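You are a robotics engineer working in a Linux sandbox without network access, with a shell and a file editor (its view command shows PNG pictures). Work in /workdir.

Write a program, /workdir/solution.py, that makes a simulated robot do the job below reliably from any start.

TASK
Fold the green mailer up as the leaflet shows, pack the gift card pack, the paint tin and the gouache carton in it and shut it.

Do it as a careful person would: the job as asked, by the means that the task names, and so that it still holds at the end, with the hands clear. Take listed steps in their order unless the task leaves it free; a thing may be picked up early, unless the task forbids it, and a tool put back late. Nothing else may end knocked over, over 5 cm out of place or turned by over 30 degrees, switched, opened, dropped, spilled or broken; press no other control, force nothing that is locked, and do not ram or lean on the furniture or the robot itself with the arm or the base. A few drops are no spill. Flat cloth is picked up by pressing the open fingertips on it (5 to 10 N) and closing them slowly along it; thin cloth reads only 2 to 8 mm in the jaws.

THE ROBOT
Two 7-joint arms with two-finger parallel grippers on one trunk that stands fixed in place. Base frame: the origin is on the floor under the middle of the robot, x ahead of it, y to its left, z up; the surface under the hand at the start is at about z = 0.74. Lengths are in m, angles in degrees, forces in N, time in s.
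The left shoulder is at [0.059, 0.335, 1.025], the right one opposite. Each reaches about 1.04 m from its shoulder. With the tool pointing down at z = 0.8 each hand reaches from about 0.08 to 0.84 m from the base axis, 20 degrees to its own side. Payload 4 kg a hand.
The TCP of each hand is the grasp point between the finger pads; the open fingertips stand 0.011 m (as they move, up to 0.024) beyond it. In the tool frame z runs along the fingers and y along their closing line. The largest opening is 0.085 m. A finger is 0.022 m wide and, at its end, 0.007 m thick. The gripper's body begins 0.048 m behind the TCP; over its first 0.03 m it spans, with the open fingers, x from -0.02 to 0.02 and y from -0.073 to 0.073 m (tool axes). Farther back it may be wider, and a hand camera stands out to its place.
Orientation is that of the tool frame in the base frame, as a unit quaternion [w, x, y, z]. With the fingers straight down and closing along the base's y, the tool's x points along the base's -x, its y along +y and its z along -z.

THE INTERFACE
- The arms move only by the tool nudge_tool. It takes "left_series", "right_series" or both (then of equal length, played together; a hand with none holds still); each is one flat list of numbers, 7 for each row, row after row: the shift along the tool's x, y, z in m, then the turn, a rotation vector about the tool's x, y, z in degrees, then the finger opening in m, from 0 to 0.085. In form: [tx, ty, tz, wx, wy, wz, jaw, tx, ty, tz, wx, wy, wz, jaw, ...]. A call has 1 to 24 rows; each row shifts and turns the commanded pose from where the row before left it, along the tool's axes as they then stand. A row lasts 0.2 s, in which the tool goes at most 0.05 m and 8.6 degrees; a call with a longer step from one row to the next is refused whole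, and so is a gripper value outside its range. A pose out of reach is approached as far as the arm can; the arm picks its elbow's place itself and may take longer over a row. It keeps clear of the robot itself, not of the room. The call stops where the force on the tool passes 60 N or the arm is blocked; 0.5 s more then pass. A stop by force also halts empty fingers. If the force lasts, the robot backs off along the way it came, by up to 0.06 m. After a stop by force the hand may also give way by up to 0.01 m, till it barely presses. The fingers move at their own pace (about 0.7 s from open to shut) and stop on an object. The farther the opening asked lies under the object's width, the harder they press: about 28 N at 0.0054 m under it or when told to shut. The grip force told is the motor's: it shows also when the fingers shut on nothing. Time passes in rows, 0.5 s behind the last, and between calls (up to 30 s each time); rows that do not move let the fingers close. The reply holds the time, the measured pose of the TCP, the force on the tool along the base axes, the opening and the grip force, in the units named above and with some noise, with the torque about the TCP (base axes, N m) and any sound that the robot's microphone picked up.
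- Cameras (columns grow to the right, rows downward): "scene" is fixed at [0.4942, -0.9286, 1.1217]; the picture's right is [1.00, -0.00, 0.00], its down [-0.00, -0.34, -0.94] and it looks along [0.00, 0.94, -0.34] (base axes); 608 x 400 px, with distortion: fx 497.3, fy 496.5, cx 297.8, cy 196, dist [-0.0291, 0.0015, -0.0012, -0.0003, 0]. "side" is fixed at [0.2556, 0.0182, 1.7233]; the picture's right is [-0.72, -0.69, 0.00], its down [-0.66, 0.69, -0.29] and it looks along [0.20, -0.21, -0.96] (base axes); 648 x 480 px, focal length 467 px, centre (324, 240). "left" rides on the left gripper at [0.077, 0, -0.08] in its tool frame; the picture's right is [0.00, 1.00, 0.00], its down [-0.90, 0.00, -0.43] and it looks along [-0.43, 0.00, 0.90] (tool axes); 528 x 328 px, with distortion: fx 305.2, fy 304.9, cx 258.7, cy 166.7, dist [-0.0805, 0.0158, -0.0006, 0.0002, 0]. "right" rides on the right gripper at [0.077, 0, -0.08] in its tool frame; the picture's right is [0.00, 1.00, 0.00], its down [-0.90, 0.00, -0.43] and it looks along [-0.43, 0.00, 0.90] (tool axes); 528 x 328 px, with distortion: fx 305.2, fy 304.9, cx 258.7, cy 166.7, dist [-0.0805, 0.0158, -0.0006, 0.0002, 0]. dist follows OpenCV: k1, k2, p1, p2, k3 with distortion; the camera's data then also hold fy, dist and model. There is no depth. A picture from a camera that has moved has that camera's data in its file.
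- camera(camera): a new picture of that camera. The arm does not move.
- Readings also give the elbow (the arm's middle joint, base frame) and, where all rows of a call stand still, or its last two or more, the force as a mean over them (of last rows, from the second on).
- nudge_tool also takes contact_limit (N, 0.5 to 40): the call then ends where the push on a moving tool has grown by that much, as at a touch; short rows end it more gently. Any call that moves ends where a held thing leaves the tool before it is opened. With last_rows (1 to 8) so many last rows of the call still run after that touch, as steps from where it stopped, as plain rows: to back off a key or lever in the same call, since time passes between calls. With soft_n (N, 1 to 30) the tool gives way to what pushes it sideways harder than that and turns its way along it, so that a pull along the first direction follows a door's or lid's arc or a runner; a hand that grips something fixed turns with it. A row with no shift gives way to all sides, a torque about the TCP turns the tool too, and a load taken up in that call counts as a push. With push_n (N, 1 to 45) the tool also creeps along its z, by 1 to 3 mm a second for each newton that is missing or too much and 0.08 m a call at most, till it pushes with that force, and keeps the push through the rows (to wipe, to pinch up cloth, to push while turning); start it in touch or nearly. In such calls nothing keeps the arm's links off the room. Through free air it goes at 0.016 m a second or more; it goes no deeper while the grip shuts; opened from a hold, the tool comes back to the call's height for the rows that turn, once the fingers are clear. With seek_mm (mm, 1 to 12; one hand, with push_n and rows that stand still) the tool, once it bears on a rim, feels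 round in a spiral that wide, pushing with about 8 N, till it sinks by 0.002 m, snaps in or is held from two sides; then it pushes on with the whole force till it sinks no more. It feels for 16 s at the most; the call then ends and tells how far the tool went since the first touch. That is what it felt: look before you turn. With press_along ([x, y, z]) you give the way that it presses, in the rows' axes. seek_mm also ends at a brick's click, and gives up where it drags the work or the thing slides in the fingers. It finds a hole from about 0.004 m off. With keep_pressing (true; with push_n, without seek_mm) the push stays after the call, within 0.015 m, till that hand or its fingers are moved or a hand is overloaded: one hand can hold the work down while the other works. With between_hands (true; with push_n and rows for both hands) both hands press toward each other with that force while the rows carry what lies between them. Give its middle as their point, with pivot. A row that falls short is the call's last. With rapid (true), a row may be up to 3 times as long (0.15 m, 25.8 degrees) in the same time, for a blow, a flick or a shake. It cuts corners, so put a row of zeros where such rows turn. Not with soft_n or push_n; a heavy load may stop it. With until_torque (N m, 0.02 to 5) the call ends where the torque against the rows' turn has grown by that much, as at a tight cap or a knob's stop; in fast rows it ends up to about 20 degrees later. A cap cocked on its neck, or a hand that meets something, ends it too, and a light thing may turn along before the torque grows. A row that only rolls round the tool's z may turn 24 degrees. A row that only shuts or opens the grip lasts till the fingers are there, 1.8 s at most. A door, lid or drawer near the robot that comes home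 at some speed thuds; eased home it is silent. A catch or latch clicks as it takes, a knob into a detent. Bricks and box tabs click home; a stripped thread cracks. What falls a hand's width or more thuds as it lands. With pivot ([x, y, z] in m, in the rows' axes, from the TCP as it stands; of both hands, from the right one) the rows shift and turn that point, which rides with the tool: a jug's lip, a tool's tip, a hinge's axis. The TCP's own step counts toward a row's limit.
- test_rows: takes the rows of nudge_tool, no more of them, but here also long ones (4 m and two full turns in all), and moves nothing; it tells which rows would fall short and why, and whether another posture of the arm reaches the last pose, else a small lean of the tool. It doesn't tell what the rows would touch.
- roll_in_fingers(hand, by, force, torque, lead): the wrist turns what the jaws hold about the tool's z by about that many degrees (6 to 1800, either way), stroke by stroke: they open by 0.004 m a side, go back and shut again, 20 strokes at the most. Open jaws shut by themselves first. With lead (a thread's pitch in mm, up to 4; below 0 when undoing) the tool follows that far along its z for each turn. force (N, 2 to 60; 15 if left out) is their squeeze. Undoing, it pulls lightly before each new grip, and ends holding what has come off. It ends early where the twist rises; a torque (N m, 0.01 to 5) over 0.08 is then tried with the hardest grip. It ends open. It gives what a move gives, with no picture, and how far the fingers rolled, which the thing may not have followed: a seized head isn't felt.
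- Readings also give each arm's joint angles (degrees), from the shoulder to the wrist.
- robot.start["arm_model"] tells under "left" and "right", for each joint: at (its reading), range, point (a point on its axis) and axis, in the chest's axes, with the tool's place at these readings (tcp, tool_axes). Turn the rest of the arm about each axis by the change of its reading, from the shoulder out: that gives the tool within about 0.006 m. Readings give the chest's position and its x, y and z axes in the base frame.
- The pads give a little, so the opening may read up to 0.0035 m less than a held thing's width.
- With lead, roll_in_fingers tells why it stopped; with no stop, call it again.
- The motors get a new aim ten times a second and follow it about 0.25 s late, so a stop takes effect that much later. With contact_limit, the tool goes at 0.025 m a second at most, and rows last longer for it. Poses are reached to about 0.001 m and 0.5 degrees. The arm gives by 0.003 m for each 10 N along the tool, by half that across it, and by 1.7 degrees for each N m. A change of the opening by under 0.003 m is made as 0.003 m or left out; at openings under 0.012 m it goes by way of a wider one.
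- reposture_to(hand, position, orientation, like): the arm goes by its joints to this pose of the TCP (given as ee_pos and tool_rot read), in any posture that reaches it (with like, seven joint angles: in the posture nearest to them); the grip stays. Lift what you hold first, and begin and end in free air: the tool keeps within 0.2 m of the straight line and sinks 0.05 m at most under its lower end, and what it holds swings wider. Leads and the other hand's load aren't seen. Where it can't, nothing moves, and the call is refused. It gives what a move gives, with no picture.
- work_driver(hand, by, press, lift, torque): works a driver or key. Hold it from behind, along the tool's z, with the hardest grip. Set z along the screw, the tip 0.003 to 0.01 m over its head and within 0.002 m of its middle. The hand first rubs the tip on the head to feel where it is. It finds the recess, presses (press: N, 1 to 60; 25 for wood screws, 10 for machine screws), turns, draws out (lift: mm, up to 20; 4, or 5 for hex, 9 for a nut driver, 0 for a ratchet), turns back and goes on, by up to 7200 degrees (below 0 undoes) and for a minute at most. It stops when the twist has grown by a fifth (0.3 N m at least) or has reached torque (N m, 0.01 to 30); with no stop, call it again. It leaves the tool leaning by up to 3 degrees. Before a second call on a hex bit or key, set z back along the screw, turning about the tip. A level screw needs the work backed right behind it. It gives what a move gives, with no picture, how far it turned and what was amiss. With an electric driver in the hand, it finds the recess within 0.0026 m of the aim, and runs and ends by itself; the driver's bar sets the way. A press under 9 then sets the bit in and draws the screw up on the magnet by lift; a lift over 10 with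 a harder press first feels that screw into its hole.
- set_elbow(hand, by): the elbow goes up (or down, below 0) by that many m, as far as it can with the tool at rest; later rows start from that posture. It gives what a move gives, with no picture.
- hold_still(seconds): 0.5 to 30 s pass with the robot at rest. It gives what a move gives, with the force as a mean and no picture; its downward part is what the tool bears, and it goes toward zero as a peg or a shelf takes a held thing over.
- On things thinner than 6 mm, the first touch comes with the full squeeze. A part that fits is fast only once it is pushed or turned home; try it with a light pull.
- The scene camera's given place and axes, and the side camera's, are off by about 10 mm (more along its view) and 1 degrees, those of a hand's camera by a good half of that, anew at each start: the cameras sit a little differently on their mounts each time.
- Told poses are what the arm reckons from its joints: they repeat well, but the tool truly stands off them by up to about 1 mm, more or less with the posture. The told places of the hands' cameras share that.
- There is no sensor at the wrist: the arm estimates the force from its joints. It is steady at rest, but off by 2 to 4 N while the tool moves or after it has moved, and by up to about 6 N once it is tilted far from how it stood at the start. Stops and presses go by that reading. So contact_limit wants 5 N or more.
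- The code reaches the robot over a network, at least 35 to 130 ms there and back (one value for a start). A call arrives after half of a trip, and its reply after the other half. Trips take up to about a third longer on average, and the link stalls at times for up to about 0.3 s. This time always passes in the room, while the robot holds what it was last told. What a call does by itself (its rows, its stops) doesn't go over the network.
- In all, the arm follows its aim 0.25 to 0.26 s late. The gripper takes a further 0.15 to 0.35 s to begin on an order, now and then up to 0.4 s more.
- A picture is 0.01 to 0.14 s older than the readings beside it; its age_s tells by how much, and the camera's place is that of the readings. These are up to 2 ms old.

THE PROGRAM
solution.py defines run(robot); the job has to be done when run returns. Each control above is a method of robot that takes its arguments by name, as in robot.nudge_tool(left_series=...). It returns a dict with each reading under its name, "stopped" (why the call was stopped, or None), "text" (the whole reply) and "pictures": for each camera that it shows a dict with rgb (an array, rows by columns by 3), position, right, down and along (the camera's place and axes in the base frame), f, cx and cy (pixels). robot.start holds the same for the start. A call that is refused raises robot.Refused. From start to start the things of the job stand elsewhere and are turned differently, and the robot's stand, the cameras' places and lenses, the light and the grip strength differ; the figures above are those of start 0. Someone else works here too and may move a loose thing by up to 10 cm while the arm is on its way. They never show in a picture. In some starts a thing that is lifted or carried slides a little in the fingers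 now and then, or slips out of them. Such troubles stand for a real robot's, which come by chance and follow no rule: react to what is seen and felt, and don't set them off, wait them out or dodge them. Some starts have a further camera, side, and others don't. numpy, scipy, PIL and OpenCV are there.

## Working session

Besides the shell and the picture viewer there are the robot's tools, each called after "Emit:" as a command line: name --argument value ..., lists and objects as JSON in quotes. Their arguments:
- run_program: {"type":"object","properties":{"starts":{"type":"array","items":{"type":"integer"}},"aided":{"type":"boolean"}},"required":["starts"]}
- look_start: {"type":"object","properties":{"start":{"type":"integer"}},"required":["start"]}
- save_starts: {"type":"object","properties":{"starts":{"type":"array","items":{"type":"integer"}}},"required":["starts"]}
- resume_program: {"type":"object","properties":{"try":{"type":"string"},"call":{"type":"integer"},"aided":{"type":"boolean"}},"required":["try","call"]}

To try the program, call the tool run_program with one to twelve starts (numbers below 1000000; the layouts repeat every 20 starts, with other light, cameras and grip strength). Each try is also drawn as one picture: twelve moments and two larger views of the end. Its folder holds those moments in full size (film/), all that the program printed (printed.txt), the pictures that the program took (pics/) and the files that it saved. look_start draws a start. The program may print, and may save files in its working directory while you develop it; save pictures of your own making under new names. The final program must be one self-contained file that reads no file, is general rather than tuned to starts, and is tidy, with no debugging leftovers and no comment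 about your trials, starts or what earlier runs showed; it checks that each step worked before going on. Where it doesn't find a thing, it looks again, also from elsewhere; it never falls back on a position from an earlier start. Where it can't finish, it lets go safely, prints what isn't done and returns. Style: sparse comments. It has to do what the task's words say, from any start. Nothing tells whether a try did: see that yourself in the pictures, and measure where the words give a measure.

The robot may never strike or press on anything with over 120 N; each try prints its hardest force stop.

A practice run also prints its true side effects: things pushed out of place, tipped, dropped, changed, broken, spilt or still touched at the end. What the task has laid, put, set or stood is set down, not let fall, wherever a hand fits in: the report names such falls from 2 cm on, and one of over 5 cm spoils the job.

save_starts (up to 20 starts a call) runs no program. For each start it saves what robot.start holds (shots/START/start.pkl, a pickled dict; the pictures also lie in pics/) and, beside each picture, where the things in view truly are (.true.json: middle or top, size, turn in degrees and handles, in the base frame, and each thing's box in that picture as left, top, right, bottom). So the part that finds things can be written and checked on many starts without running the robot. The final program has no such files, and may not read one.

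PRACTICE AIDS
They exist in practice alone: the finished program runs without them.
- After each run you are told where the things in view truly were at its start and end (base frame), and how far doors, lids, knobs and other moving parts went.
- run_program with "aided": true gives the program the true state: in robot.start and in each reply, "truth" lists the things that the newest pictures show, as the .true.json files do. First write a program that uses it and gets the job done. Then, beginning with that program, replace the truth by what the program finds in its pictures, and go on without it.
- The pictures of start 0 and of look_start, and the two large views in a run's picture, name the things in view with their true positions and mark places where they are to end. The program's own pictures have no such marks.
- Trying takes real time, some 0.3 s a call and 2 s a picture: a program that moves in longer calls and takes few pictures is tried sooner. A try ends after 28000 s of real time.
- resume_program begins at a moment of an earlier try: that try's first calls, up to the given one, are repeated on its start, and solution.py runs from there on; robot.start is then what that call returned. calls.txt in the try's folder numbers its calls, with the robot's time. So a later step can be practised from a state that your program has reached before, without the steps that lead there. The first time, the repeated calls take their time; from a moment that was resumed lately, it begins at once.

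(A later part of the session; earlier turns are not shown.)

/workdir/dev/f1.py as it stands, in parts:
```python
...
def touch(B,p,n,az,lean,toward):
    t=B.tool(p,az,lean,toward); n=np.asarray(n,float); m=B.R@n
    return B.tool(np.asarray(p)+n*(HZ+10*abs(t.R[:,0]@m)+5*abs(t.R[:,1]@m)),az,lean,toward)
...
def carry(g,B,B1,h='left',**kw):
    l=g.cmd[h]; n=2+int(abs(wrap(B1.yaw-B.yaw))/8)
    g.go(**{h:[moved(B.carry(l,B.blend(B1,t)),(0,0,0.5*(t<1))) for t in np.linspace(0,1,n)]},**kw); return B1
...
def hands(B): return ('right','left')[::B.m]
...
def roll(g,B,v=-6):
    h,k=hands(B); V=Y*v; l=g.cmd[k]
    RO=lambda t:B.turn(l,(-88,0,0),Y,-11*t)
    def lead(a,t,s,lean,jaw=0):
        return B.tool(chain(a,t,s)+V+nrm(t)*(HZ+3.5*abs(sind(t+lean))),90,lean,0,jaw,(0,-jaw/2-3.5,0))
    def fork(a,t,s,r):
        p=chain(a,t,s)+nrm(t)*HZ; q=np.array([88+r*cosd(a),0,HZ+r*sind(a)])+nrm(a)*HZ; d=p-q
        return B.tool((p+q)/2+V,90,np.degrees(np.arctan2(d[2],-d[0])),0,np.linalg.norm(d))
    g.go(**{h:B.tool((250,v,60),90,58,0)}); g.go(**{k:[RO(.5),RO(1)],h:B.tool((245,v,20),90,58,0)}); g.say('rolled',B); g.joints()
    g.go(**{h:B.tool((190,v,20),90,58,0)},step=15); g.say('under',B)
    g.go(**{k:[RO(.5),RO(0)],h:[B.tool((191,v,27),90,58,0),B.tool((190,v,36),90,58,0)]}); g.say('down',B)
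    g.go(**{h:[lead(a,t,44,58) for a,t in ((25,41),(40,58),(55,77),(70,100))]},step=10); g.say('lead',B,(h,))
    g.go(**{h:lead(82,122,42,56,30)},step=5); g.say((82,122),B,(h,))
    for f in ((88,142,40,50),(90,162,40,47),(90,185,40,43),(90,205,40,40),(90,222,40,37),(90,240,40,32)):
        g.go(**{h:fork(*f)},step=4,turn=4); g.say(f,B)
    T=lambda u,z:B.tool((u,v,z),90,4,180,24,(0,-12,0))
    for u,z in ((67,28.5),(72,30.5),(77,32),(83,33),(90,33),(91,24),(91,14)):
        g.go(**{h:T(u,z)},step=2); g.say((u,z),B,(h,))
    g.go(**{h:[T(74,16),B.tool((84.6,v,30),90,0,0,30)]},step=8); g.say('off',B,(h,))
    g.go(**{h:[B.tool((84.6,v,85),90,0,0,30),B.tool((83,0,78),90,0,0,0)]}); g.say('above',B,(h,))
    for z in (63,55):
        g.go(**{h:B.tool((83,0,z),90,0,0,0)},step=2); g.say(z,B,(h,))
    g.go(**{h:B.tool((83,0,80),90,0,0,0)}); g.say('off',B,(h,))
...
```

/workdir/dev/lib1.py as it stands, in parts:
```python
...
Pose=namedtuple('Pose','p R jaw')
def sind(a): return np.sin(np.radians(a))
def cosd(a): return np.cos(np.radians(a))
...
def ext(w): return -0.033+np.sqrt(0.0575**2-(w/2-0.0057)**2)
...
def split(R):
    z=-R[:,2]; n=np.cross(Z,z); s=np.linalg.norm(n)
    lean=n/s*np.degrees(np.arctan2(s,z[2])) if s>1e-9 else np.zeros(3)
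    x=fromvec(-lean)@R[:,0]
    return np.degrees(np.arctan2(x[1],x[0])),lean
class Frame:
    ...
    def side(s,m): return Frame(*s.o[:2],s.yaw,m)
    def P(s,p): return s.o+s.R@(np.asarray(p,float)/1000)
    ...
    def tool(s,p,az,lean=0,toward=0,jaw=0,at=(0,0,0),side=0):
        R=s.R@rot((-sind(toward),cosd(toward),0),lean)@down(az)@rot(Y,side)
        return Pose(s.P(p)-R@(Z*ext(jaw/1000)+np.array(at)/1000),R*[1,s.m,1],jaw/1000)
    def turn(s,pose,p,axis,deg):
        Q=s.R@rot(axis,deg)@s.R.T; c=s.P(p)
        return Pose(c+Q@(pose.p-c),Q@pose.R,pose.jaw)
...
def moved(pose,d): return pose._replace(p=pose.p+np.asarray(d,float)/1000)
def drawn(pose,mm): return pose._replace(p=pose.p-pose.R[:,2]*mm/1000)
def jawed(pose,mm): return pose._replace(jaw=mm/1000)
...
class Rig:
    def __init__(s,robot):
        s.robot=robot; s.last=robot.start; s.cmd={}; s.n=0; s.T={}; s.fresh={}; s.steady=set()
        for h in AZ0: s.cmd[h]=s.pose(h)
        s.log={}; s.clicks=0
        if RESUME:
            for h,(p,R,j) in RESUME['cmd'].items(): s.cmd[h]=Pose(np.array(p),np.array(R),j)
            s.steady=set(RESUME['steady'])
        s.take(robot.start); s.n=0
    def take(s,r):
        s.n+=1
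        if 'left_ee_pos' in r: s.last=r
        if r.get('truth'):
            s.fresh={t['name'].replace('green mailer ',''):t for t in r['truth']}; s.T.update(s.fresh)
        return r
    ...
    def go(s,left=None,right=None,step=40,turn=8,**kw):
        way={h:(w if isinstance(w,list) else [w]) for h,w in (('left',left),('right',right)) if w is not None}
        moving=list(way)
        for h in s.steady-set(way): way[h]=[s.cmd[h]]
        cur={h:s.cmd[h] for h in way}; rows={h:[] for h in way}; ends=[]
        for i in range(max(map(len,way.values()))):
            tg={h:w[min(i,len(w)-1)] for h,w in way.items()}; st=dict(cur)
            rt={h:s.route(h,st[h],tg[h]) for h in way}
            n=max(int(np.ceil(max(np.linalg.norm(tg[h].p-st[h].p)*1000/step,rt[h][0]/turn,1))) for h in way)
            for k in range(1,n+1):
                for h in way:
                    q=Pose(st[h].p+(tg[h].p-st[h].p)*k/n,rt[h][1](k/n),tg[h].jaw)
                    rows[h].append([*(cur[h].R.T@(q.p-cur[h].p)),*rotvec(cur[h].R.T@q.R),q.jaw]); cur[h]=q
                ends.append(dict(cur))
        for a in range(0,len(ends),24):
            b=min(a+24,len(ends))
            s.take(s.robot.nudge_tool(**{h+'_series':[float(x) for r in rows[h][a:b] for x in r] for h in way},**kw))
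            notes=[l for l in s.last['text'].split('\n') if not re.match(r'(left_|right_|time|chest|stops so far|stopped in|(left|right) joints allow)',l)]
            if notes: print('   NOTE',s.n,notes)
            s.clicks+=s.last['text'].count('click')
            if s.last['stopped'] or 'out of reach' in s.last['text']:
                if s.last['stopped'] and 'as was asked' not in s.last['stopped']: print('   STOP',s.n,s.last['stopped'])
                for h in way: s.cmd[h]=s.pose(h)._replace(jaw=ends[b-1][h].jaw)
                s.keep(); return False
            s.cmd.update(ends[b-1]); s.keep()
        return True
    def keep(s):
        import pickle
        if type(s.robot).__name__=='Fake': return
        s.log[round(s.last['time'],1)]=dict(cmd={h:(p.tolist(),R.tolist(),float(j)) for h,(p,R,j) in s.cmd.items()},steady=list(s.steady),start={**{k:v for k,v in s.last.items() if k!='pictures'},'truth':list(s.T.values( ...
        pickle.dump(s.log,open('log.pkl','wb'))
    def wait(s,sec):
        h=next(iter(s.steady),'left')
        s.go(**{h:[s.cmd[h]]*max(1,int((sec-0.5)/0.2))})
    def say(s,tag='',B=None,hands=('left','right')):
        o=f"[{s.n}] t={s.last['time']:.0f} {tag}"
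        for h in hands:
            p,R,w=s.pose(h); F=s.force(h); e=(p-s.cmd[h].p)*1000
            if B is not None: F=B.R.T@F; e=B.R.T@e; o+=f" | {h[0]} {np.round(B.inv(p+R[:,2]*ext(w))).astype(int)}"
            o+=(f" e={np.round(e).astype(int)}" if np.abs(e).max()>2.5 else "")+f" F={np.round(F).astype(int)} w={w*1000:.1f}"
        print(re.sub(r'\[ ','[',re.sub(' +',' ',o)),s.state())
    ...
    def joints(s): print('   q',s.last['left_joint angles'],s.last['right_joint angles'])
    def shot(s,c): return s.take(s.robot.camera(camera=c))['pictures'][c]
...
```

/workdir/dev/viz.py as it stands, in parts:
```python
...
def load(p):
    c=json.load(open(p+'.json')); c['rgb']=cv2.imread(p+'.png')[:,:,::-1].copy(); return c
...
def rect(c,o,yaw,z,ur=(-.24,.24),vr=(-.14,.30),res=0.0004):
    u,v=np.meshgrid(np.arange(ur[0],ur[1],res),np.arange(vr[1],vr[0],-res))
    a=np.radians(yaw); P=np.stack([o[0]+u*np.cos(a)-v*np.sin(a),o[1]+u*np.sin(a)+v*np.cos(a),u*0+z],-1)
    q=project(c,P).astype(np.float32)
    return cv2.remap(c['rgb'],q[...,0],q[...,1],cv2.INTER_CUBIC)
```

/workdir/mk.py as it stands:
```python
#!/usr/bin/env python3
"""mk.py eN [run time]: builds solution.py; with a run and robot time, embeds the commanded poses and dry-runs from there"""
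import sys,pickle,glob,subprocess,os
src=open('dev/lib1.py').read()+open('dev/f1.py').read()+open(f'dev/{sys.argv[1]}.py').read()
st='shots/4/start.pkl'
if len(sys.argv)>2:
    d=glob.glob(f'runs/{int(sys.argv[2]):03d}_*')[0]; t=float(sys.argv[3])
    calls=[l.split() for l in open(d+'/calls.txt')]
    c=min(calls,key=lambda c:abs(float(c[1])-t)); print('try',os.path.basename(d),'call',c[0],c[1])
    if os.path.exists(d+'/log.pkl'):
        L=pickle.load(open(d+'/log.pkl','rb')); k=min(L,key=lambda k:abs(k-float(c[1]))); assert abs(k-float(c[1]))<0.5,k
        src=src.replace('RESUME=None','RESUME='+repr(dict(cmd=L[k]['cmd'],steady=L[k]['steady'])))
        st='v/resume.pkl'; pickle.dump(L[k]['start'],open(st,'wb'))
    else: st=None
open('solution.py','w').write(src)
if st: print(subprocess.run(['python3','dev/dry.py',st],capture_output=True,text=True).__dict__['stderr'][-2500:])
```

```bash
cd /workdir && python3 - <<'E'
s=open('dev/lib1.py').read()
s=s.replace("        s.take(robot.start); s.n=0","        s.aim=dict(s.cmd); s.take(robot.start); s.n=0")
s=s.replace("for h in s.steady-set(way): way[h]=[s.cmd[h]]","for h in s.steady-set(way): way[h]=[s.aim[h]]\n        s.aim.update({h:w[-1] for h,w in way.items()})")
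s=s.replace("    def keep(s):","""    def push(s,**kw):
        return any(s.go(**kw) for _ in range(3))
    def keep(s):""")
s=s.replace("s.go(**{h:[s.cmd[h]]*max","s.go(**{h:[s.aim[h]]*max")
open('dev/lib1.py','w').write(s)
s=open('dev/f1.py').read()
a=s.index("    for f in ((88,142"); b=s.index("    g.go(**{h:[T(74,16),")
s=s[:a]+'''    for f in ((88,142,40,50),(90,162,40,47),(90,185,40,43),(90,205,40,40),(90,222,42,35),(90,235,48,24),(90,245,52,16)):
        g.push(**{h:fork(*f)},step=4,turn=4); g.say(f,B)
    for j in (22,16,10):
        g.push(**{h:B.tool((89.4-j/2,v,15),90,0,0,j)._replace(jaw=0)},step=2); g.say(j,B)
    T=lambda u,z:B.tool((u,v,z),90,4,180,24,(0,-12,0))
    for u,z in ((88,17),(90,16),(91,5)):
        g.push(**{h:T(u,z)},step=3); g.say((u,z),B,(h,))
'''+s[b:].replace("T(74,16)","T(74,9)")
open('dev/f1.py','w').write(s)
E
./mk.py e14 33 208
```

```text
try 033_start4 call 118 208.0
```

Emit:
resume_program --try "033_start4" --call 118 --aided true

```text
start 4: the program ran to its end; ended at 243 s after 25 calls; force stops 0; side effects: mailer right side is still touched; mailer right inner is still touched; picture: runs/035_start4/film.png
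truly, at the start (base frame, m): green mailer middle [0.453, -0.18, 0.741], turned -98.0 degrees; gift card pack middle [0.484, 0.228, 0.752], turned -92.0 degrees; green mailer inside top [0.457, -0.181, 0.743], turned -98.0 degrees; paint tin middle [0.394, 0.227, 0.752], turned -87.0 degrees; gouache carton middle [0.567, 0.228, 0.753], turned -88.0 degrees; green mailer back wall middle [0.538, -0.192, 0.741], turned to -0.0 degrees (shut 90.0, open 0.0); green mailer left back ear middle [0.551, -0.084, 0.741], turned to 0.0 degrees (shut 90.0, open 0.0); goods tray middle [0.479, 0.228, 0.745], turned -90.0 degrees; green mailer left outer wall middle [0.469, -0.061, 0.741], turned to -0.0 degrees (shut 90.0, open 0.0); green mailer lid middle [0.621, -0.203, 0.741], turned to -0.0 degrees (shut 90.0, open 0.0); green mailer left lid wing middle [0.635, -0.104, 0.741], turned to 0.0 degrees (shut 90.0, open 0.0); green mailer left wall top middle [0.474, -0.027, 0.741], turned to 0.0 degrees (shut 90.0, open 0.0); green mailer right back ear middle [0.522, -0.299, 0.741], turned to 0.0 degrees (shut 90.0, open 0.0); green mailer front wall middle [0.369, -0.169, 0.741], turned to 0.0 degrees (shut 90.0, open 0.0); green mailer left inner wall middle [0.479, 0.007, 0.741], turned to 0.0 degrees (shut 90.0, open 0.0); green mailer left front ear middle [0.385, -0.061, 0.741], turned to -0.0 degrees (shut 90.0, open 0.0)
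truly, at the end (base frame, m): green mailer middle [0.4, -0.299, 0.742], turned -90.0 degrees; gift card pack middle [0.484, 0.228, 0.752], turned -92.0 degrees; green mailer inside top [0.404, -0.299, 0.743], turned -90.0 degrees; paint tin middle [0.394, 0.227, 0.752], turned -87.0 degrees; green mailer right wall top middle [0.399, -0.384, 0.805], turned to 92.3 degrees (shut 90.0, open 0.0); green mailer right inner wall middle [0.399, -0.381, 0.773], turned to 88.1 degrees (shut 90.0, open 0.0); green mailer right outer wall middle [0.399, -0.388, 0.773], turned to 89.8 degrees (shut 90.0, open 0.0); green mailer left wall top middle [0.4, -0.214, 0.805], turned to 84.7 degrees (shut 90.0, open 0.0); green mailer right back ear middle [0.43, -0.385, 0.772], turned to 89.5 degrees (shut 90.0, open 0.0); green mailer right front ear middle [0.369, -0.384, 0.772], turned to 89.5 degrees (shut 90.0, open 0.0); green mailer left inner wall middle [0.4, -0.218, 0.774], turned to 94.7 degrees (shut 90.0, open 0.0); green mailer left outer wall middle [0.4, -0.211, 0.773], turned to 89.6 degrees (shut 90.0, open 0.0); green mailer left front ear middle [0.37, -0.214, 0.772], turned to 89.5 degrees (shut 90.0, open 0.0); green mailer left back ear middle [0.431, -0.214, 0.772], turned to 89.5 degrees (shut 90.0, open 0.0); green mailer left lid wing middle [0.488, -0.201, 0.847], turned to -22.8 degrees (shut 90.0, open 0.0); green mailer right lid wing middle [0.479, -0.4, 0.851], turned to 0.2 degrees (shut 90.0, open 0.0)
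truly, parts that move: green mailer back wall turns from 90 (shut) to 0 (open) degrees: -0 at the start, -0 to 91.1 on the way, 89.1 at the end; green mailer left back ear turns from 90 (shut) to 0 (open) degrees: 0 at the start, 0 to 90 on the way, 89.5 at the end; green mailer left outer wall turns from 90 (shut) to 0 (open) degrees: -0 at the start, -0 to 90.4 on the way, 89.6 at the end; green mailer lid turns from 90 (shut) to 0 (open) degrees: -0 at the start, -26.9 to -0 on the way, -26.9 at the end; green mailer left lid wing turns from 90 (shut) to 0 (open) degrees: 0 at the start, -22.8 to 0 on the way, -22.8 at the end; green mailer left wall top turns from 90 (shut) to 0 (open) degrees: 0 at the start, 0 to 99.4 on the way, 84.7 at the end; green mailer right back ear turns from 90 (shut) to 0 (open) degrees: 0 at the start, 0 to 89.5 on the way, 89.5 at the end; green mailer front wall turns from 90 (shut) to 0 (open) degrees: 0 at the start, 0 to 89.8 on the way, 88.9 at the end
| r [-84 2 34] F=[0 2 1] w=9.7 [0.4, -0.3, 0.742] -90 0 fw=89 lbe=90 lfe=90 liw=10 low=90 lwt=97 rfe=90 riw=88 row=90 rwt=92
[11] t=225 (90, 222, 42, 35) | l [70 -6 39] F=[0 0 4] w=39.6 | r [-84 2 34] F=[1 2 0] w=9.7 [0.4, -0.3, 0.742] -90 0 fw=89 lbe=90 lfe=90 liw=25 low=90 lwt=99 rfe=90 riw=88 row=90 rwt=92
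[12] t=226 (90, 235, 48, 24) | l [72 -6 28] F=[-1 1 4] w=36.3 | r [-84 1 34] F=[0 0 2] w=9.7 [0.4, -0.3, 0.742] -90 0 fw=89 lbe=90 lfe=90 liw=41 low=90 lwt=99 rfe=90 riw=88 row=90 rwt=92
[13] t=228 (90, 245, 52, 16) | l [75 -6 18] F=[-1 0 2] w=30.8 | r [-84 1 34] F=[0 0 2] w=9.7 [0.4, -0.3, 0.742] -90 0 fw=89 lbe=90 lfe=90 liw=54 low=90 lwt=99 rfe=90 riw=88 row=90 rwt=92
[14] t=229 22 | l [78 -6 18] e=[0 0 3] F=[0 0 6] w=22.8 | r [-85 2 34] F=[-2 1 1] w=9.7 [0.4, -0.3, 0.742] -90 0 fw=89 lbe=89 lfe=89 liw=72 low=89 lwt=91 rfe=90 riw=88 row=90 rwt=92
[15] t=231 16 | l [84 -6 18] e=[3 0 3] F=[5 -1 7] w=9.2 | r [-85 2 34] F=[-2 1 0] w=9.7 [0.4, -0.301, 0.742] -90 0 fw=89 lbe=90 lfe=90 liw=110 low=90 lwt=70 rfe=90 riw=88 row=90 rwt=92
[16] t=232 10 | l [84 -6 18] e=[0 0 3] F=[1 1 7] w=9.2 | r [-85 2 34] F=[-2 0 1] w=9.7 [0.4, -0.301, 0.742] -90 0 fw=89 lbe=90 lfe=90 liw=109 low=90 lwt=71 rfe=90 riw=88 row=90 rwt=92
[17] t=233 (88, 17) | l [97 -7 18] F=[-6 -1 -2] w=25.3 [0.399, -0.296, 0.743] -90 1 bw=89 lbe=90 lfe=90 liw=101 low=90 lwt=79 rfe=90 riw=88 row=90 rwt=92
[18] t=234 (90, 16) | l [98 -7 17] e=[-4 -1 0] F=[-8 -1 -1] w=25.5 [0.399, -0.296, 0.742] -90 0 bw=89 lbe=90 lfe=90 liw=101 low=90 lwt=79 rfe=90 riw=88 row=90 rwt=92
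   NOTE 19 ['heard: click, click']
[19] t=236 (91, 5) | l [98 -7 10] e=[-5 -1 4] F=[-8 -1 4] w=25.5 [0.399, -0.296, 0.742] -90 0 bw=89 lbe=90 lfe=90 liw=100 low=90 lwt=80 rfe=90 riw=88 row=90 rwt=92
[20] t=237 off | l [85 -7 30] F=[-1 0 -2] w=30.4 [0.4, -0.3, 0.742] -90 0 fw=89 lbe=90 lfe=90 liw=99 low=90 lwt=81 rfe=90 riw=88 row=90 rwt=92
[21] t=239 above | l [83 -1 77] F=[0 -1 0] w=0.0 [0.4, -0.3, 0.742] -90 0 lbe=90 lfe=90 liw=99 llw=-23 low=90 lwt=81 rfe=90 riw=88 row=90 rwt=92
[22] t=241 63 | l [82 -1 66] e=[-1 -1 3] F=[-1 -2 4] w=0.0 [0.4, -0.3, 0.742] -90 0 lbe=90 lfe=90 liw=99 llw=-23 low=90 lwt=81 rfe=90 riw=88 row=90 rwt=92
[23] t=242 55 | l [82 -1 65] e=[-1 -1 10] F=[1 -3 14] w=0.0 [0.4, -0.3, 0.742] -90 0 lbe=90 lfe=90 liw=95 llw=-23 low=90 lwt=84 rfe=90 riw=88 row=90 rwt=92
[24] t=243 off | l [84 -1 79] F=[-1 0 -1] w=0.0 [0.4, -0.299, 0.742] -90 0 lbe=90 lfe=90 liw=95 llw=-23 low=90 lwt=85 rfe=90 riw=88 row=90 rwt=92
```

```bash
cd /workdir && cat dev/viz.py; ls v | head -60; python3 - <<'E'
import json,glob
for s in range(20):
    t=json.load(open(f'shots/{s}/pics/000_right.true.json'))
    t=t if isinstance(t,list) else t['things']
    m=[x for x in t if x['name']=='green mailer']
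    print(s,m and (m[0]['centre'],m[0]['yaw'],m[0]['size']),len(t), sorted(f.split('_')[-1][:-4] for f in glob.glob(f'shots/{s}/pics/*.png')))
E
```

```text
import cv2,json,numpy as np
def load(p):
    c=json.load(open(p+'.json')); c['rgb']=cv2.imread(p+'.png')[:,:,::-1].copy(); return c
def project(c,P):
    P=np.asarray(P,float); d=P-np.array(c['position'])
    z=d@np.array(c['along']); x=d@np.array(c['right'])/z; y=d@np.array(c['down'])/z
    k1,k2,p1,p2,k3=c.get('dist',[0]*5); r2=x*x+y*y; k=1+k1*r2+k2*r2**2+k3*r2**3
    xd=x*k+2*p1*x*y+p2*(r2+2*x*x); yd=y*k+p1*(r2+2*y*y)+2*p2*x*y
    return np.stack([c['f']*xd+c['cx'],c.get('fy',c['f'])*yd+c['cy']],-1)
def rect(c,o,yaw,z,ur=(-.24,.24),vr=(-.14,.30),res=0.0004):
    u,v=np.meshgrid(np.arange(ur[0],ur[1],res),np.arange(vr[1],vr[0],-res))
    a=np.radians(yaw); P=np.stack([o[0]+u*np.cos(a)-v*np.sin(a),o[1]+u*np.sin(a)+v*np.cos(a),u*0+z],-1)
    q=project(c,P).astype(np.float32)
    return cv2.remap(c['rgb'],q[...,0],q[...,1],cv2.INTER_CUBIC)
a.png
b.png
leaf_a.png
m_scene.png
m_side.png
resume.pkl
s21.pkl
0 ([0.42, -0.192, 0.741], -130.0, [0.176, 0.108, 0.003]) 16 ['left', 'right', 'scene', 'side']
1 ([0.475, -0.233, 0.741], -41.0, [0.176, 0.108, 0.003]) 16 ['left', 'right', 'scene', 'side']
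2 ([0.355, -0.181, 0.741], -97.0, [0.176, 0.108, 0.003]) 16 ['left', 'right', 'scene', 'side']
3 ([0.411, -0.177, 0.741], -102.0, [0.176, 0.108, 0.003]) 16 ['left', 'right', 'scene', 'side']
4 ([0.453, -0.18, 0.741], -98.0, [0.176, 0.108, 0.003]) 16 ['left', 'right', 'scene', 'side']
5 ([0.522, -0.192, 0.741], -134.0, [0.176, 0.108, 0.003]) 16 ['left', 'right', 'scene', 'side']
6 ([0.446, -0.133, 0.741], -118.0, [0.176, 0.108, 0.003]) 16 ['left', 'right', 'scene', 'side']
7 ([0.366, -0.242, 0.741], -91.0, [0.176, 0.108, 0.003]) 16 ['left', 'right', 'scene', 'side']
8 ([0.476, -0.147, 0.741], -61.0, [0.176, 0.108, 0.003]) 16 ['left', 'right', 'scene', 'side']
9 ([0.4, -0.213, 0.741], -118.0, [0.176, 0.108, 0.003]) 16 ['left', 'right', 'scene', 'side']
10 ([0.468, -0.167, 0.741], -112.0, [0.176, 0.108, 0.003]) 16 ['left', 'right', 'scene', 'side']
11 ([0.379, -0.17, 0.741], -45.0, [0.176, 0.108, 0.003]) 16 ['left', 'right', 'scene', 'side']
12 ([0.355, -0.195, 0.741], -75.0, [0.176, 0.108, 0.003]) 16 ['left', 'right', 'scene', 'side']
13 ([0.419, -0.145, 0.741], -150.0, [0.176, 0.108, 0.003]) 16 ['left', 'right', 'scene', 'side']
14 ([0.484, -0.192, 0.741], -160.0, [0.176, 0.108, 0.003]) 16 ['left', 'right', 'scene', 'side']
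15 ([0.455, -0.055, 0.741], -56.0, [0.176, 0.108, 0.003]) 16 ['left', 'right', 'scene', 'side']
16 ([0.482, -0.187, 0.741], -59.0, [0.176, 0.108, 0.003]) 16 ['left', 'right', 'scene', 'side']
17 ([0.487, -0.17, 0.741], -63.0, [0.176, 0.108, 0.003]) 16 ['left', 'right', 'scene', 'side']
18 ([0.416, -0.098, 0.741], -71.0, [0.176, 0.108, 0.003]) 16 ['left', 'right', 'scene', 'side']
19 ([0.437, -0.144, 0.741], -130.0, [0.176, 0.108, 0.003]) 16 ['left', 'right', 'scene', 'side']
```

```bash
cd /workdir && python3 - <<'E'
import sys; sys.path.insert(0,'dev')
from viz import *
c=load('shots/2/pics/000_right')
im=rect(c,(0.355,-0.181),-97,0.7427,ur=(-.24,.24),vr=(-.13,.29),res=0.0004)[:,:,::-1].copy()
for v in range(-120,290,20): cv2.line(im,(0,int((290-v)/.4)),(12,int((290-v)/.4)),(0,0,255)); cv2.putText(im,str(v),(14,int((290-v)/.4)+4),0,0.4,(0,0,255))
for u in range(-220,230,20): cv2.line(im,(int((u+240)/.4),0),(int((u+240)/.4),12),(0,0,255)); cv2.putText(im,str(u),(int((u+240)/.4)-12,24),0,0.35,(0,0,255))
cv2.imwrite('v/a.png',im)
E
```

```text
(no output)
```

View /workdir/v/a.png

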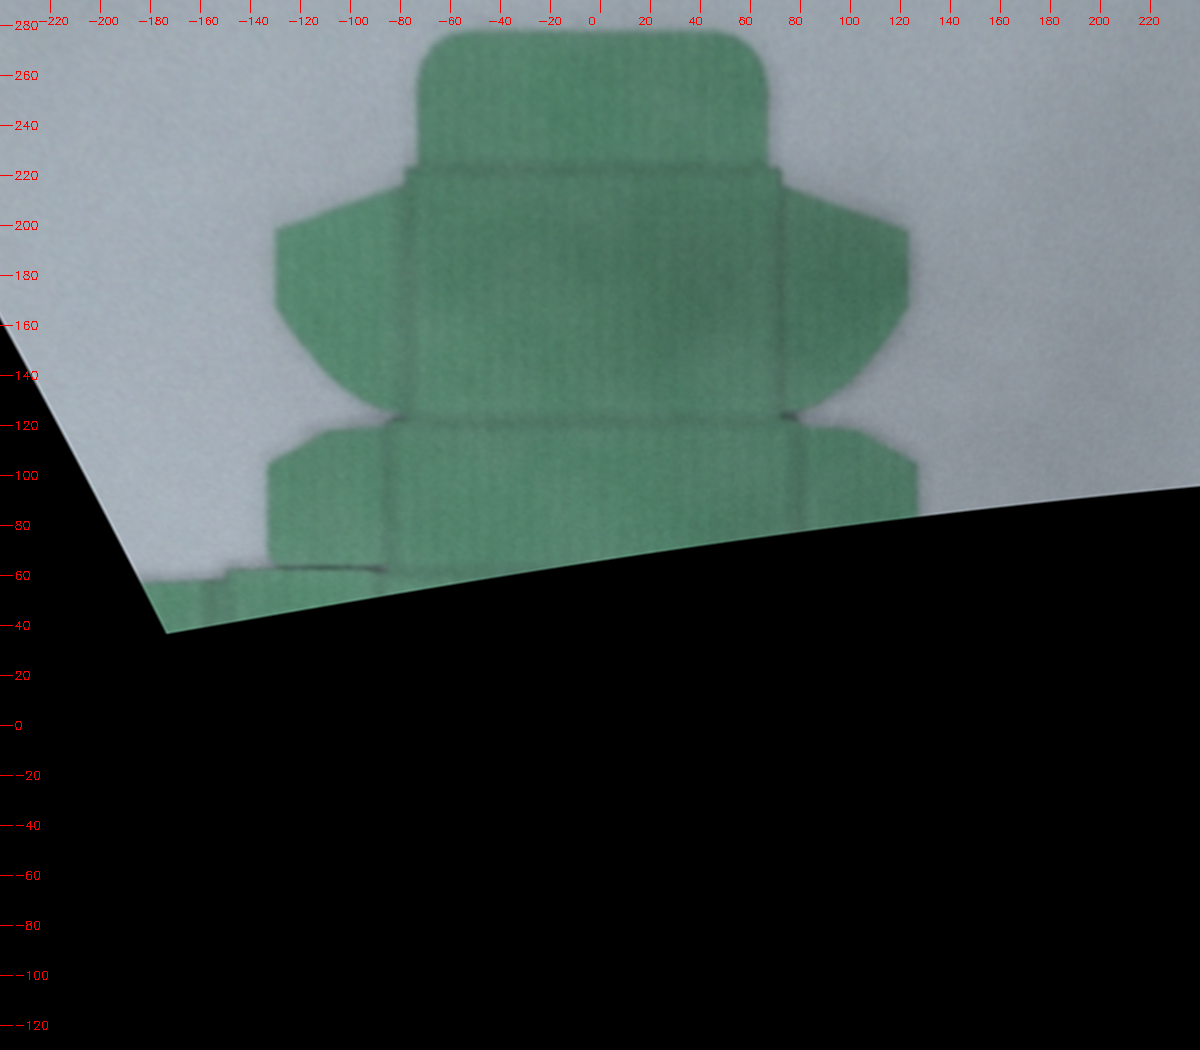

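View /workdir/v/leaf_a.png

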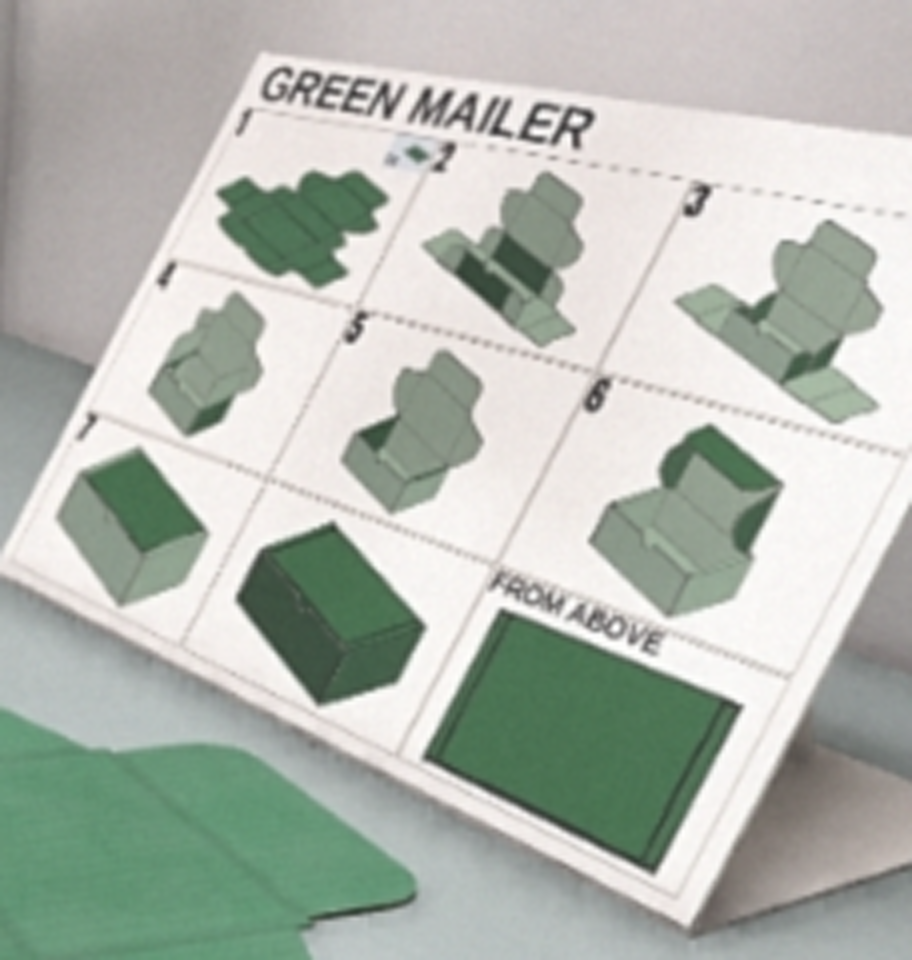

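```bash
cd /workdir && python3 - <<'E'
s=open('dev/lib1.py').read()
s=s.replace("    def turn(s,pose","""    def along(s,p,back,x,jaw=0):
        z=-s.R@back; x=s.R@x
        return Pose(s.P(p)-z*ext(jaw/1000),np.array([x,np.cross(z,x),z]).T,jaw/1000)
    def turn(s,pose""")
open('dev/lib1.py','w').write(s)
s=open('dev/f1.py').read()
s+='''LIDH=np.array([0,54,64.35])
def lidway(a): return np.array([0,-sind(a),cosd(a)])
def front(g,B):
    h,k=hands(B); C=lambda z,j:B.tool((62,-54,z),180,0,0,j)
    g.go(**{h:[C(110,30)]}); g.go(**{h:[C(75,30),C(37,30)]},step=15); g.go(**{h:[C(37,14),C(37,0)]}); g.say('front',B); g.steady.add(h)
def letgo(g,h,up=70):
    g.steady.discard(h); g.go(**{h:[jawed(g.aim[h],24)]*2}); g.go(**{h:drawn(g.cmd[h],up)})
def wing(g,B,l=-27,top=130,c=20):
    h=hands(B)[0]; es,ed=lidway(l),lidway(l+90)
    def W(w,jaw,out=0):
        e=cosd(w)*X+sind(w)*ed
        return drawn(B.along(LIDH+77*X+62*es+28*e,cosd(c)*es+sind(c)*e,sind(c)*es-cosd(c)*e,jaw),out)
    g.go(**{h:[moved(W(0,60,90),(0,0,30)),W(0,60,60)]}); g.go(**{h:[W(0,60),W(0,30),W(0,14)]},step=15); g.go(**{h:W(0,7)}); g.say('forked',B,(h,))
    g.push(**{h:[W(w,7) for w in np.linspace(0,top,18)]}); g.say('wing',B,(h,)); g.joints()
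    g.push(**{h:[W(w,7) for w in np.linspace(top,65,9)]}); g.go(**{h:[W(65,20),W(65,20,70)]},step=15); g.say('rest',B,(h,))
def flap(g,B,l=-27,top=118,c=48):
    h=hands(B)[0]
    def F(f,jaw,out=0):
        e=lidway(l+f)
        return drawn(B.along(LIDH+104.5*lidway(l)+34*e+48*X,cosd(c)*e+sind(c)*X,sind(c)*e-cosd(c)*X,jaw),out)
    g.go(**{h:[moved(F(0,70,110),(0,0,20)),F(0,70,70)]}); g.go(**{h:[F(0,70),F(0,30),F(0,14)]},step=15); g.go(**{h:F(0,7)}); g.say('forked',B,(h,))
    g.push(**{h:[F(f,7) for f in np.linspace(0,top,16)]}); g.say('flap',B,(h,)); g.joints()
    g.push(**{h:[F(f,7) for f in np.linspace(top,55,9)]}); g.go(**{h:[F(55,20),F(55,20,70)]},step=15); g.say('rest',B,(h,))
def shut(g,B):
    L=lambda l,f,gap=0:touch(B,LIDH+104.5*lidway(l)+36*lidway(l+f)+gap*lidway(l+f-90)-30*X,lidway(l+f-90),90,50,180)
    R=lambda l,gap=0:touch(B,LIDH+82*lidway(l)+gap*lidway(l-90)+25*X,lidway(l-90),90,15,0)
    g.go(left=[moved(L(-27,55,25),(0,0,70)),L(-27,55,25)],right=moved(R(30),(60,-60,120)))
    for w in ((-20,62),(-10,72),(5,80),(20,88),(35,100)):
        g.go(left=L(*w),step=8); g.say(w,B,('left',))
    g.go(right=[R(35,30),R(35,3)],step=20)
    for w in ((48,112),(56,115),(60,113),(64,109)):
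        g.go(left=L(*w),right=R(w[0]),step=6); g.say(w,B)
    g.shot('scene')
    g.go(left=[L(64,109,15),drawn(L(64,109,25),80)],right=R(68)); g.say('clear',B)
    for l in (76,84,90,93):
        g.go(right=R(l),step=5); g.say(l,B,('right',))
    g.wait(5); g.say('dwelt',B,('right',))
    g.go(right=R(90,40),step=8); g.say('free',B,('right',)); g.wait(5); g.say('later',B,('right',)); g.shot('scene')
'''
open('dev/f1.py','w').write(s)
E
cat > dev/e15.py <<'E'
def run(robot):
    g=Rig(robot); B=Frame(0.40,-0.30,-90)
    g.go(left=moved(g.cmd['left'],(0,60,60)))
    B=carry(g,B,Frame(0.42,-0.21,-90),'right',left=moved(g.cmd['left'],(0,90,0))); M=B.side(-1)
    letgo(g,'right'); front(g,M); wing(g,B); g.shot('scene')
    front(g,B); letgo(g,'left',110)
    wing(g,M); flap(g,M); g.shot('scene'); letgo(g,'right')
    shut(g,B)
E
./mk.py e15 35 243
```

```text
try 035_start4 call 142 243.2
DRY 8 wing 239 g.go(**{h:[moved(W(0,60,90),(0,0,30)),W(0,60,60)]}); g.go(** {'right q6': 109.393}
DRY 14 front 231 g.go(**{h:[C(110,30)]}); g.go(**{h:[C(75,30),C(37,30)]},step {'hands 19-16': -0.025, 'hands 13-16': -0.02}
DRY 15 front 231 g.go(**{h:[C(110,30)]}); g.go(**{h:[C(75,30),C(37,30)]},step {'hands 19-16': -0.019, 'hands 12-16': -0.02, 'hands 18-19': -0.039}
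DRY 16 front 231 g.go(**{h:[C(110,30)]}); g.go(**{h:[C(75,30),C(37,30)]},step {'hands 18-19': -0.039}
DRY 17 letgo 233 g.steady.discard(h); g.go(**{h:[jawed(g.aim[h],24)]*2}); g.g {'hands 18-19': -0.04}
DRY 18 letgo 233 g.steady.discard(h); g.go(**{h:[jawed(g.aim[h],24)]*2}); g.g {'hands 16-12': -0.019, 'hands 16-13': -0.02}
DRY 19 wing 239 g.go(**{h:[moved(W(0,60,90),(0,0,30)),W(0,60,60)]}); g.go(** {'hands 16-14': 0.008, 'left far': 0.722}
DRY 22 <genexpr> 104 return any(s.go(**kw) for _ in range(3)) {'left far': 0.76, 'left q6': 118.471}
DRY 23 <genexpr> 104 return any(s.go(**kw) for _ in range(3)) {'left far': 0.76, 'left q6': 118.471}
DRY 28 <genexpr> 104 return any(s.go(**kw) for _ in range(3)) {'left q7': 270.371}
DRY 29 <genexpr> 104 return any(s.go(**kw) for _ in range(3)) {'left q7': 270.371}
DRY 30 flap 249 g.push(**{h:[F(f,7) for f in np.linspace(top,55,9)]}); g.go( {'left q7': 173.078}
```

```bash
cd /workdir && sed -i 's/cosd(c)\*e+sind(c)\*X,sind(c)\*e-cosd(c)\*X,jaw)/cosd(c)*e+sind(c)*X,cosd(c)*X-sind(c)*e,jaw)/' dev/f1.py && cat > dev/e15.py <<'E'
def run(robot):
    g=Rig(robot); B=Frame(0.40,-0.30,-90)
    g.go(left=moved(g.cmd['left'],(0,60,60)))
    B=carry(g,B,Frame(0.42,-0.21,-90),'right',left=moved(g.cmd['left'],(0,90,0))); M=B.side(-1)
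    letgo(g,'right'); front(g,M); wing(g,B); g.shot('scene')
    letgo(g,'left'); g.go(left=M.tool((220,-20,130),90,20,0)); front(g,B)
    B=carry(g,B,Frame(0.40,-0.10,-90),'right',left=moved(g.cmd['left'],(0,110,0))); M=B.side(-1)
    wing(g,M); flap(g,M); g.shot('scene'); letgo(g,'right')
    shut(g,B)
E
./mk.py e15 35 243
```

```text
try 035_start4 call 142 243.2
DRY 8 wing 239 g.go(**{h:[moved(W(0,60,90),(0,0,30)),W(0,60,60)]}); g.go(** {'right q6': 109.393}
DRY 30 <genexpr> 104 return any(s.go(**kw) for _ in range(3)) {'left near': 0.245, 'left q6': 122.47}
DRY 31 <genexpr> 104 return any(s.go(**kw) for _ in range(3)) {'left q6': 122.47, 'left near': 0.245}
```

```bash
cd /workdir && cat > dev/e15.py <<'E'
def run(robot):
    g=Rig(robot); B=Frame(0.40,-0.30,-90)
    g.go(left=moved(g.cmd['left'],(0,60,60)))
    B=carry(g,B,Frame(0.42,-0.21,-90),'right',left=moved(g.cmd['left'],(0,90,0))); M=B.side(-1)
    letgo(g,'right'); front(g,M); wing(g,B); g.shot('scene')
    letgo(g,'left'); g.go(left=M.tool((220,-20,130),90,20,0)); front(g,B)
    B=carry(g,B,Frame(0.41,-0.11,-90),'right',left=moved(g.cmd['left'],(0,110,0))); M=B.side(-1)
    wing(g,M)
    B=carry(g,B,Frame(0.44,-0.22,-90),'right'); M=B.side(-1)
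    flap(g,M); g.shot('scene'); letgo(g,'right')
    shut(g,B)
E
./mk.py e15 35 243
```

```text
try 035_start4 call 142 243.2
DRY 8 wing 239 g.go(**{h:[moved(W(0,60,90),(0,0,30)),W(0,60,60)]}); g.go(** {'right q6': 109.393}
```

Emit:
resume_program --try "035_start4" --call 142 --aided true

```text
start 4: the program ran to its end; ended at 363 s after 58 calls; force stops 0; side effects: none; picture: runs/036_start4/film.png
truly, at the start (base frame, m): green mailer middle [0.453, -0.18, 0.741], turned -98.0 degrees; gift card pack middle [0.484, 0.228, 0.752], turned -92.0 degrees; green mailer inside top [0.457, -0.181, 0.743], turned -98.0 degrees; paint tin middle [0.394, 0.227, 0.752], turned -87.0 degrees; gouache carton middle [0.567, 0.228, 0.753], turned -88.0 degrees; green mailer back wall middle [0.538, -0.192, 0.741], turned to -0.0 degrees (shut 90.0, open 0.0); green mailer left back ear middle [0.551, -0.084, 0.741], turned to 0.0 degrees (shut 90.0, open 0.0); goods tray middle [0.479, 0.228, 0.745], turned -90.0 degrees; green mailer left outer wall middle [0.469, -0.061, 0.741], turned to -0.0 degrees (shut 90.0, open 0.0); green mailer lid middle [0.621, -0.203, 0.741], turned to -0.0 degrees (shut 90.0, open 0.0); green mailer left lid wing middle [0.635, -0.104, 0.741], turned to 0.0 degrees (shut 90.0, open 0.0); green mailer left wall top middle [0.474, -0.027, 0.741], turned to 0.0 degrees (shut 90.0, open 0.0); green mailer right back ear middle [0.522, -0.299, 0.741], turned to 0.0 degrees (shut 90.0, open 0.0); green mailer front wall middle [0.369, -0.169, 0.741], turned to 0.0 degrees (shut 90.0, open 0.0); green mailer left inner wall middle [0.479, 0.007, 0.741], turned to 0.0 degrees (shut 90.0, open 0.0); green mailer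 left front ear middle [0.385, -0.061, 0.741], turned to -0.0 degrees (shut 90.0, open 0.0)
truly, at the end (base frame, m): green mailer middle [0.368, -0.183, 0.741], turned -133.0 degrees; gift card pack middle [0.484, 0.228, 0.752], turned -92.0 degrees; green mailer inside top [0.371, -0.186, 0.743], turned -133.0 degrees; paint tin middle [0.394, 0.227, 0.752], turned -87.0 degrees; green mailer lid middle [0.403, -0.216, 0.857], turned to 4.3 degrees (shut 90.0, open 0.0); green mailer tuck flap middle [0.38, -0.195, 0.917], turned to 66.5 degrees (shut 90.0, open 0.0); green mailer right lid wing middle [0.328, -0.268, 0.855], turned to 59.5 degrees (shut 90.0, open 0.0); green mailer back wall middle [0.407, -0.22, 0.773], turned to 91.1 degrees (shut 90.0, open 0.0); green mailer left lid wing middle [0.453, -0.136, 0.855], turned to 48.5 degrees (shut 90.0, open 0.0); green mailer left wall top middle [0.425, -0.121, 0.805], turned to 84.7 degrees (shut 90.0, open 0.0); green mailer left front ear middle [0.403, -0.1, 0.772], turned to 89.5 degrees (shut 90.0, open 0.0); green mailer front wall middle [0.328, -0.147, 0.773], turned to 90.0 degrees (shut 90.0, open 0.0); green mailer right wall top middle [0.31, -0.246, 0.804], turned to 91.1 degrees (shut 90.0, open 0.0); green mailer left inner wall middle [0.423, -0.123, 0.774], turned to 94.6 degrees (shut 90.0, open 0.0); green mailer left outer wall middle [0.428, -0.118, 0.773], turned to 89.6 degrees (shut 90.0, open 0.0); green mailer right inner wall middle [0.313, -0.243, 0.773], turned to 88.3 degrees (shut 90.0, open 0.0)
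truly, parts that move: green mailer back wall turns from 90 (shut) to 0 (open) degrees: -0 at the start, -0 to 91.2 on the way, 91.1 at the end; green mailer left back ear turns from 90 (shut) to 0 (open) degrees: 0 at the start, 0 to 90 on the way, 89.5 at the end; green mailer left outer wall turns from 90 (shut) to 0 (open) degrees: -0 at the start, -0 to 90.4 on the way, 89.6 at the end; green mailer lid turns from 90 (shut) to 0 (open) degrees: -0 at the start, -30.3 to 20.9 on the way, 4.3 at the end; green mailer left lid wing turns from 90 (shut) to 0 (open) degrees: 0 at the start, -22.8 to 122.7 on the way, 48.5 at the end; green mailer left wall top turns from 90 (shut) to 0 (open) degrees: 0 at the start, 0 to 99.4 on the way, 84.7 at the end; green mailer right back ear turns from 90 (shut) to 0 (open) degrees: 0 at the start, 0 to 0 on the way, 0 at the end; green mailer front wall turns from 90 (shut) to 0 (open) degrees: 0 at the start, 0 to 90.1 on the way, 90 at the end
0
[41] t=336 (5, 80) | l [-31 10 177] F=[3 2 2] w=0.0 [0.42, -0.22, 0.742] -87 0 bw=91 fw=90 lbe=90 lfe=90 liw=95 llw=48 low=90 lwt=85 l=-3 rlw=63 rwt=91 tf=87
[42] t=337 (20, 88) | l [-31 -19 158] F=[3 1 3] w=0.0 [0.433, -0.217, 0.741] -93 0 bw=91 fw=90 lbe=90 lfe=90 liw=95 llw=48 low=90 lwt=85 l=21 rlw=62 rwt=91 tf=91
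[43] t=339 (35, 100) | l [-32 -39 132] F=[2 1 0] w=0.0 [0.433, -0.218, 0.741] -93 0 bw=91 fw=90 lbe=90 lfe=90 liw=95 llw=48 low=90 lwt=85 l=21 rlw=62 rwt=91 tf=112
[45] t=343 (48, 112) | l [-32 -47 103] F=[1 2 -1] w=0.0 | r [25 1 125] F=[0 1 1] w=0.0 [0.402, -0.206, 0.741] -125 0 bw=91 fw=90 lbe=90 lfe=90 liw=95 llw=48 low=90 lwt=85 l=10 rlw=60 rwt=91 tf=99
[46] t=344 (56, 115) | l [-32 -50 88] F=[2 1 0] w=0.0 | r [26 -7 115] F=[-2 1 1] w=0.0 [0.402, -0.207, 0.741] -126 0 bw=91 fw=90 lbe=90 lfe=90 liw=95 llw=48 low=90 lwt=85 l=16 rlw=60 rwt=91 tf=108
[47] t=345 (60, 113) | l [-32 -52 80] F=[1 1 1] w=0.0 | r [26 -11 111] F=[0 2 2] w=0.0 [0.401, -0.207, 0.741] -128 0 bw=91 fw=90 lbe=90 lfe=90 liw=95 llw=48 low=90 lwt=85 l=20 rlw=60 rwt=91 tf=112
[48] t=346 (64, 109) | l [-32 -55 74] F=[1 2 0] w=0.0 | r [26 -14 105] F=[1 2 4] w=0.0 [0.397, -0.206, 0.741] -130 0 bw=91 fw=90 lbe=90 lfe=90 liw=95 llw=48 low=90 lwt=85 l=21 rlw=60 rwt=91 tf=116
[50] t=347 clear | l [-94 -80 128] F=[3 2 -3] w=0.0 | r [26 -18 100] F=[0 1 1] w=0.0 [0.384, -0.197, 0.742] -133 0 bw=91 fw=90 lfe=90 llw=48 lwt=85 l=8 riw=88 rlw=60 row=90 rwt=91 tf=67
[51] t=349 76 | r [26 -22 87] F=[0 1 0] w=0.0 [0.377, -0.192, 0.742] -133 0 bw=91 fw=90 lfe=90 llw=48 lwt=85 l=8 riw=88 rlw=60 row=90 rwt=91 tf=67
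[52] t=350 84 | r [26 -25 75] F=[-1 1 2] w=0.0 [0.373, -0.188, 0.741] -133 0 bw=91 fw=90 lfe=90 llw=48 lwt=85 l=7 riw=88 rlw=60 row=90 rwt=91 tf=67
[53] t=351 90 | r [26 -26 66] F=[0 2 0] w=0.0 [0.37, -0.185, 0.741] -133 0 bw=91 fw=90 lfe=90 llw=48 lwt=85 l=7 riw=88 rlw=60 row=90 rwt=91 tf=67
[54] t=352 93 | r [25 -26 62] F=[0 2 2] w=0.0 [0.369, -0.184, 0.741] -133 0 bw=91 fw=90 lfe=90 llw=48 lwt=85 l=6 riw=88 rlw=60 row=90 rwt=91 tf=66
[55] t=356 dwelt | r [25 -26 62] F=[0 1 1] w=0.0 [0.368, -0.184, 0.742] -133 0 bw=91 fw=90 lfe=90 llw=48 lwt=85 l=6 riw=88 rlw=60 row=90 rwt=91 tf=66
[56] t=358 free | r [25 -26 105] F=[-2 2 1] w=0.0 [0.368, -0.183, 0.741] -133 0 bw=91 fw=90 lfe=90 liw=95 llw=48 low=90 lwt=85 l=4 rlw=60 rwt=91 tf=66
[57] t=363 later | r [25 -26 105] F=[-2 1 1] w=0.0 [0.368, -0.183, 0.741] -133 0 bw=91 fw=90 lfe=90 liw=95 llw=48 low=90 lwt=85 l=4 rlw=60 rwt=91 tf=66
```

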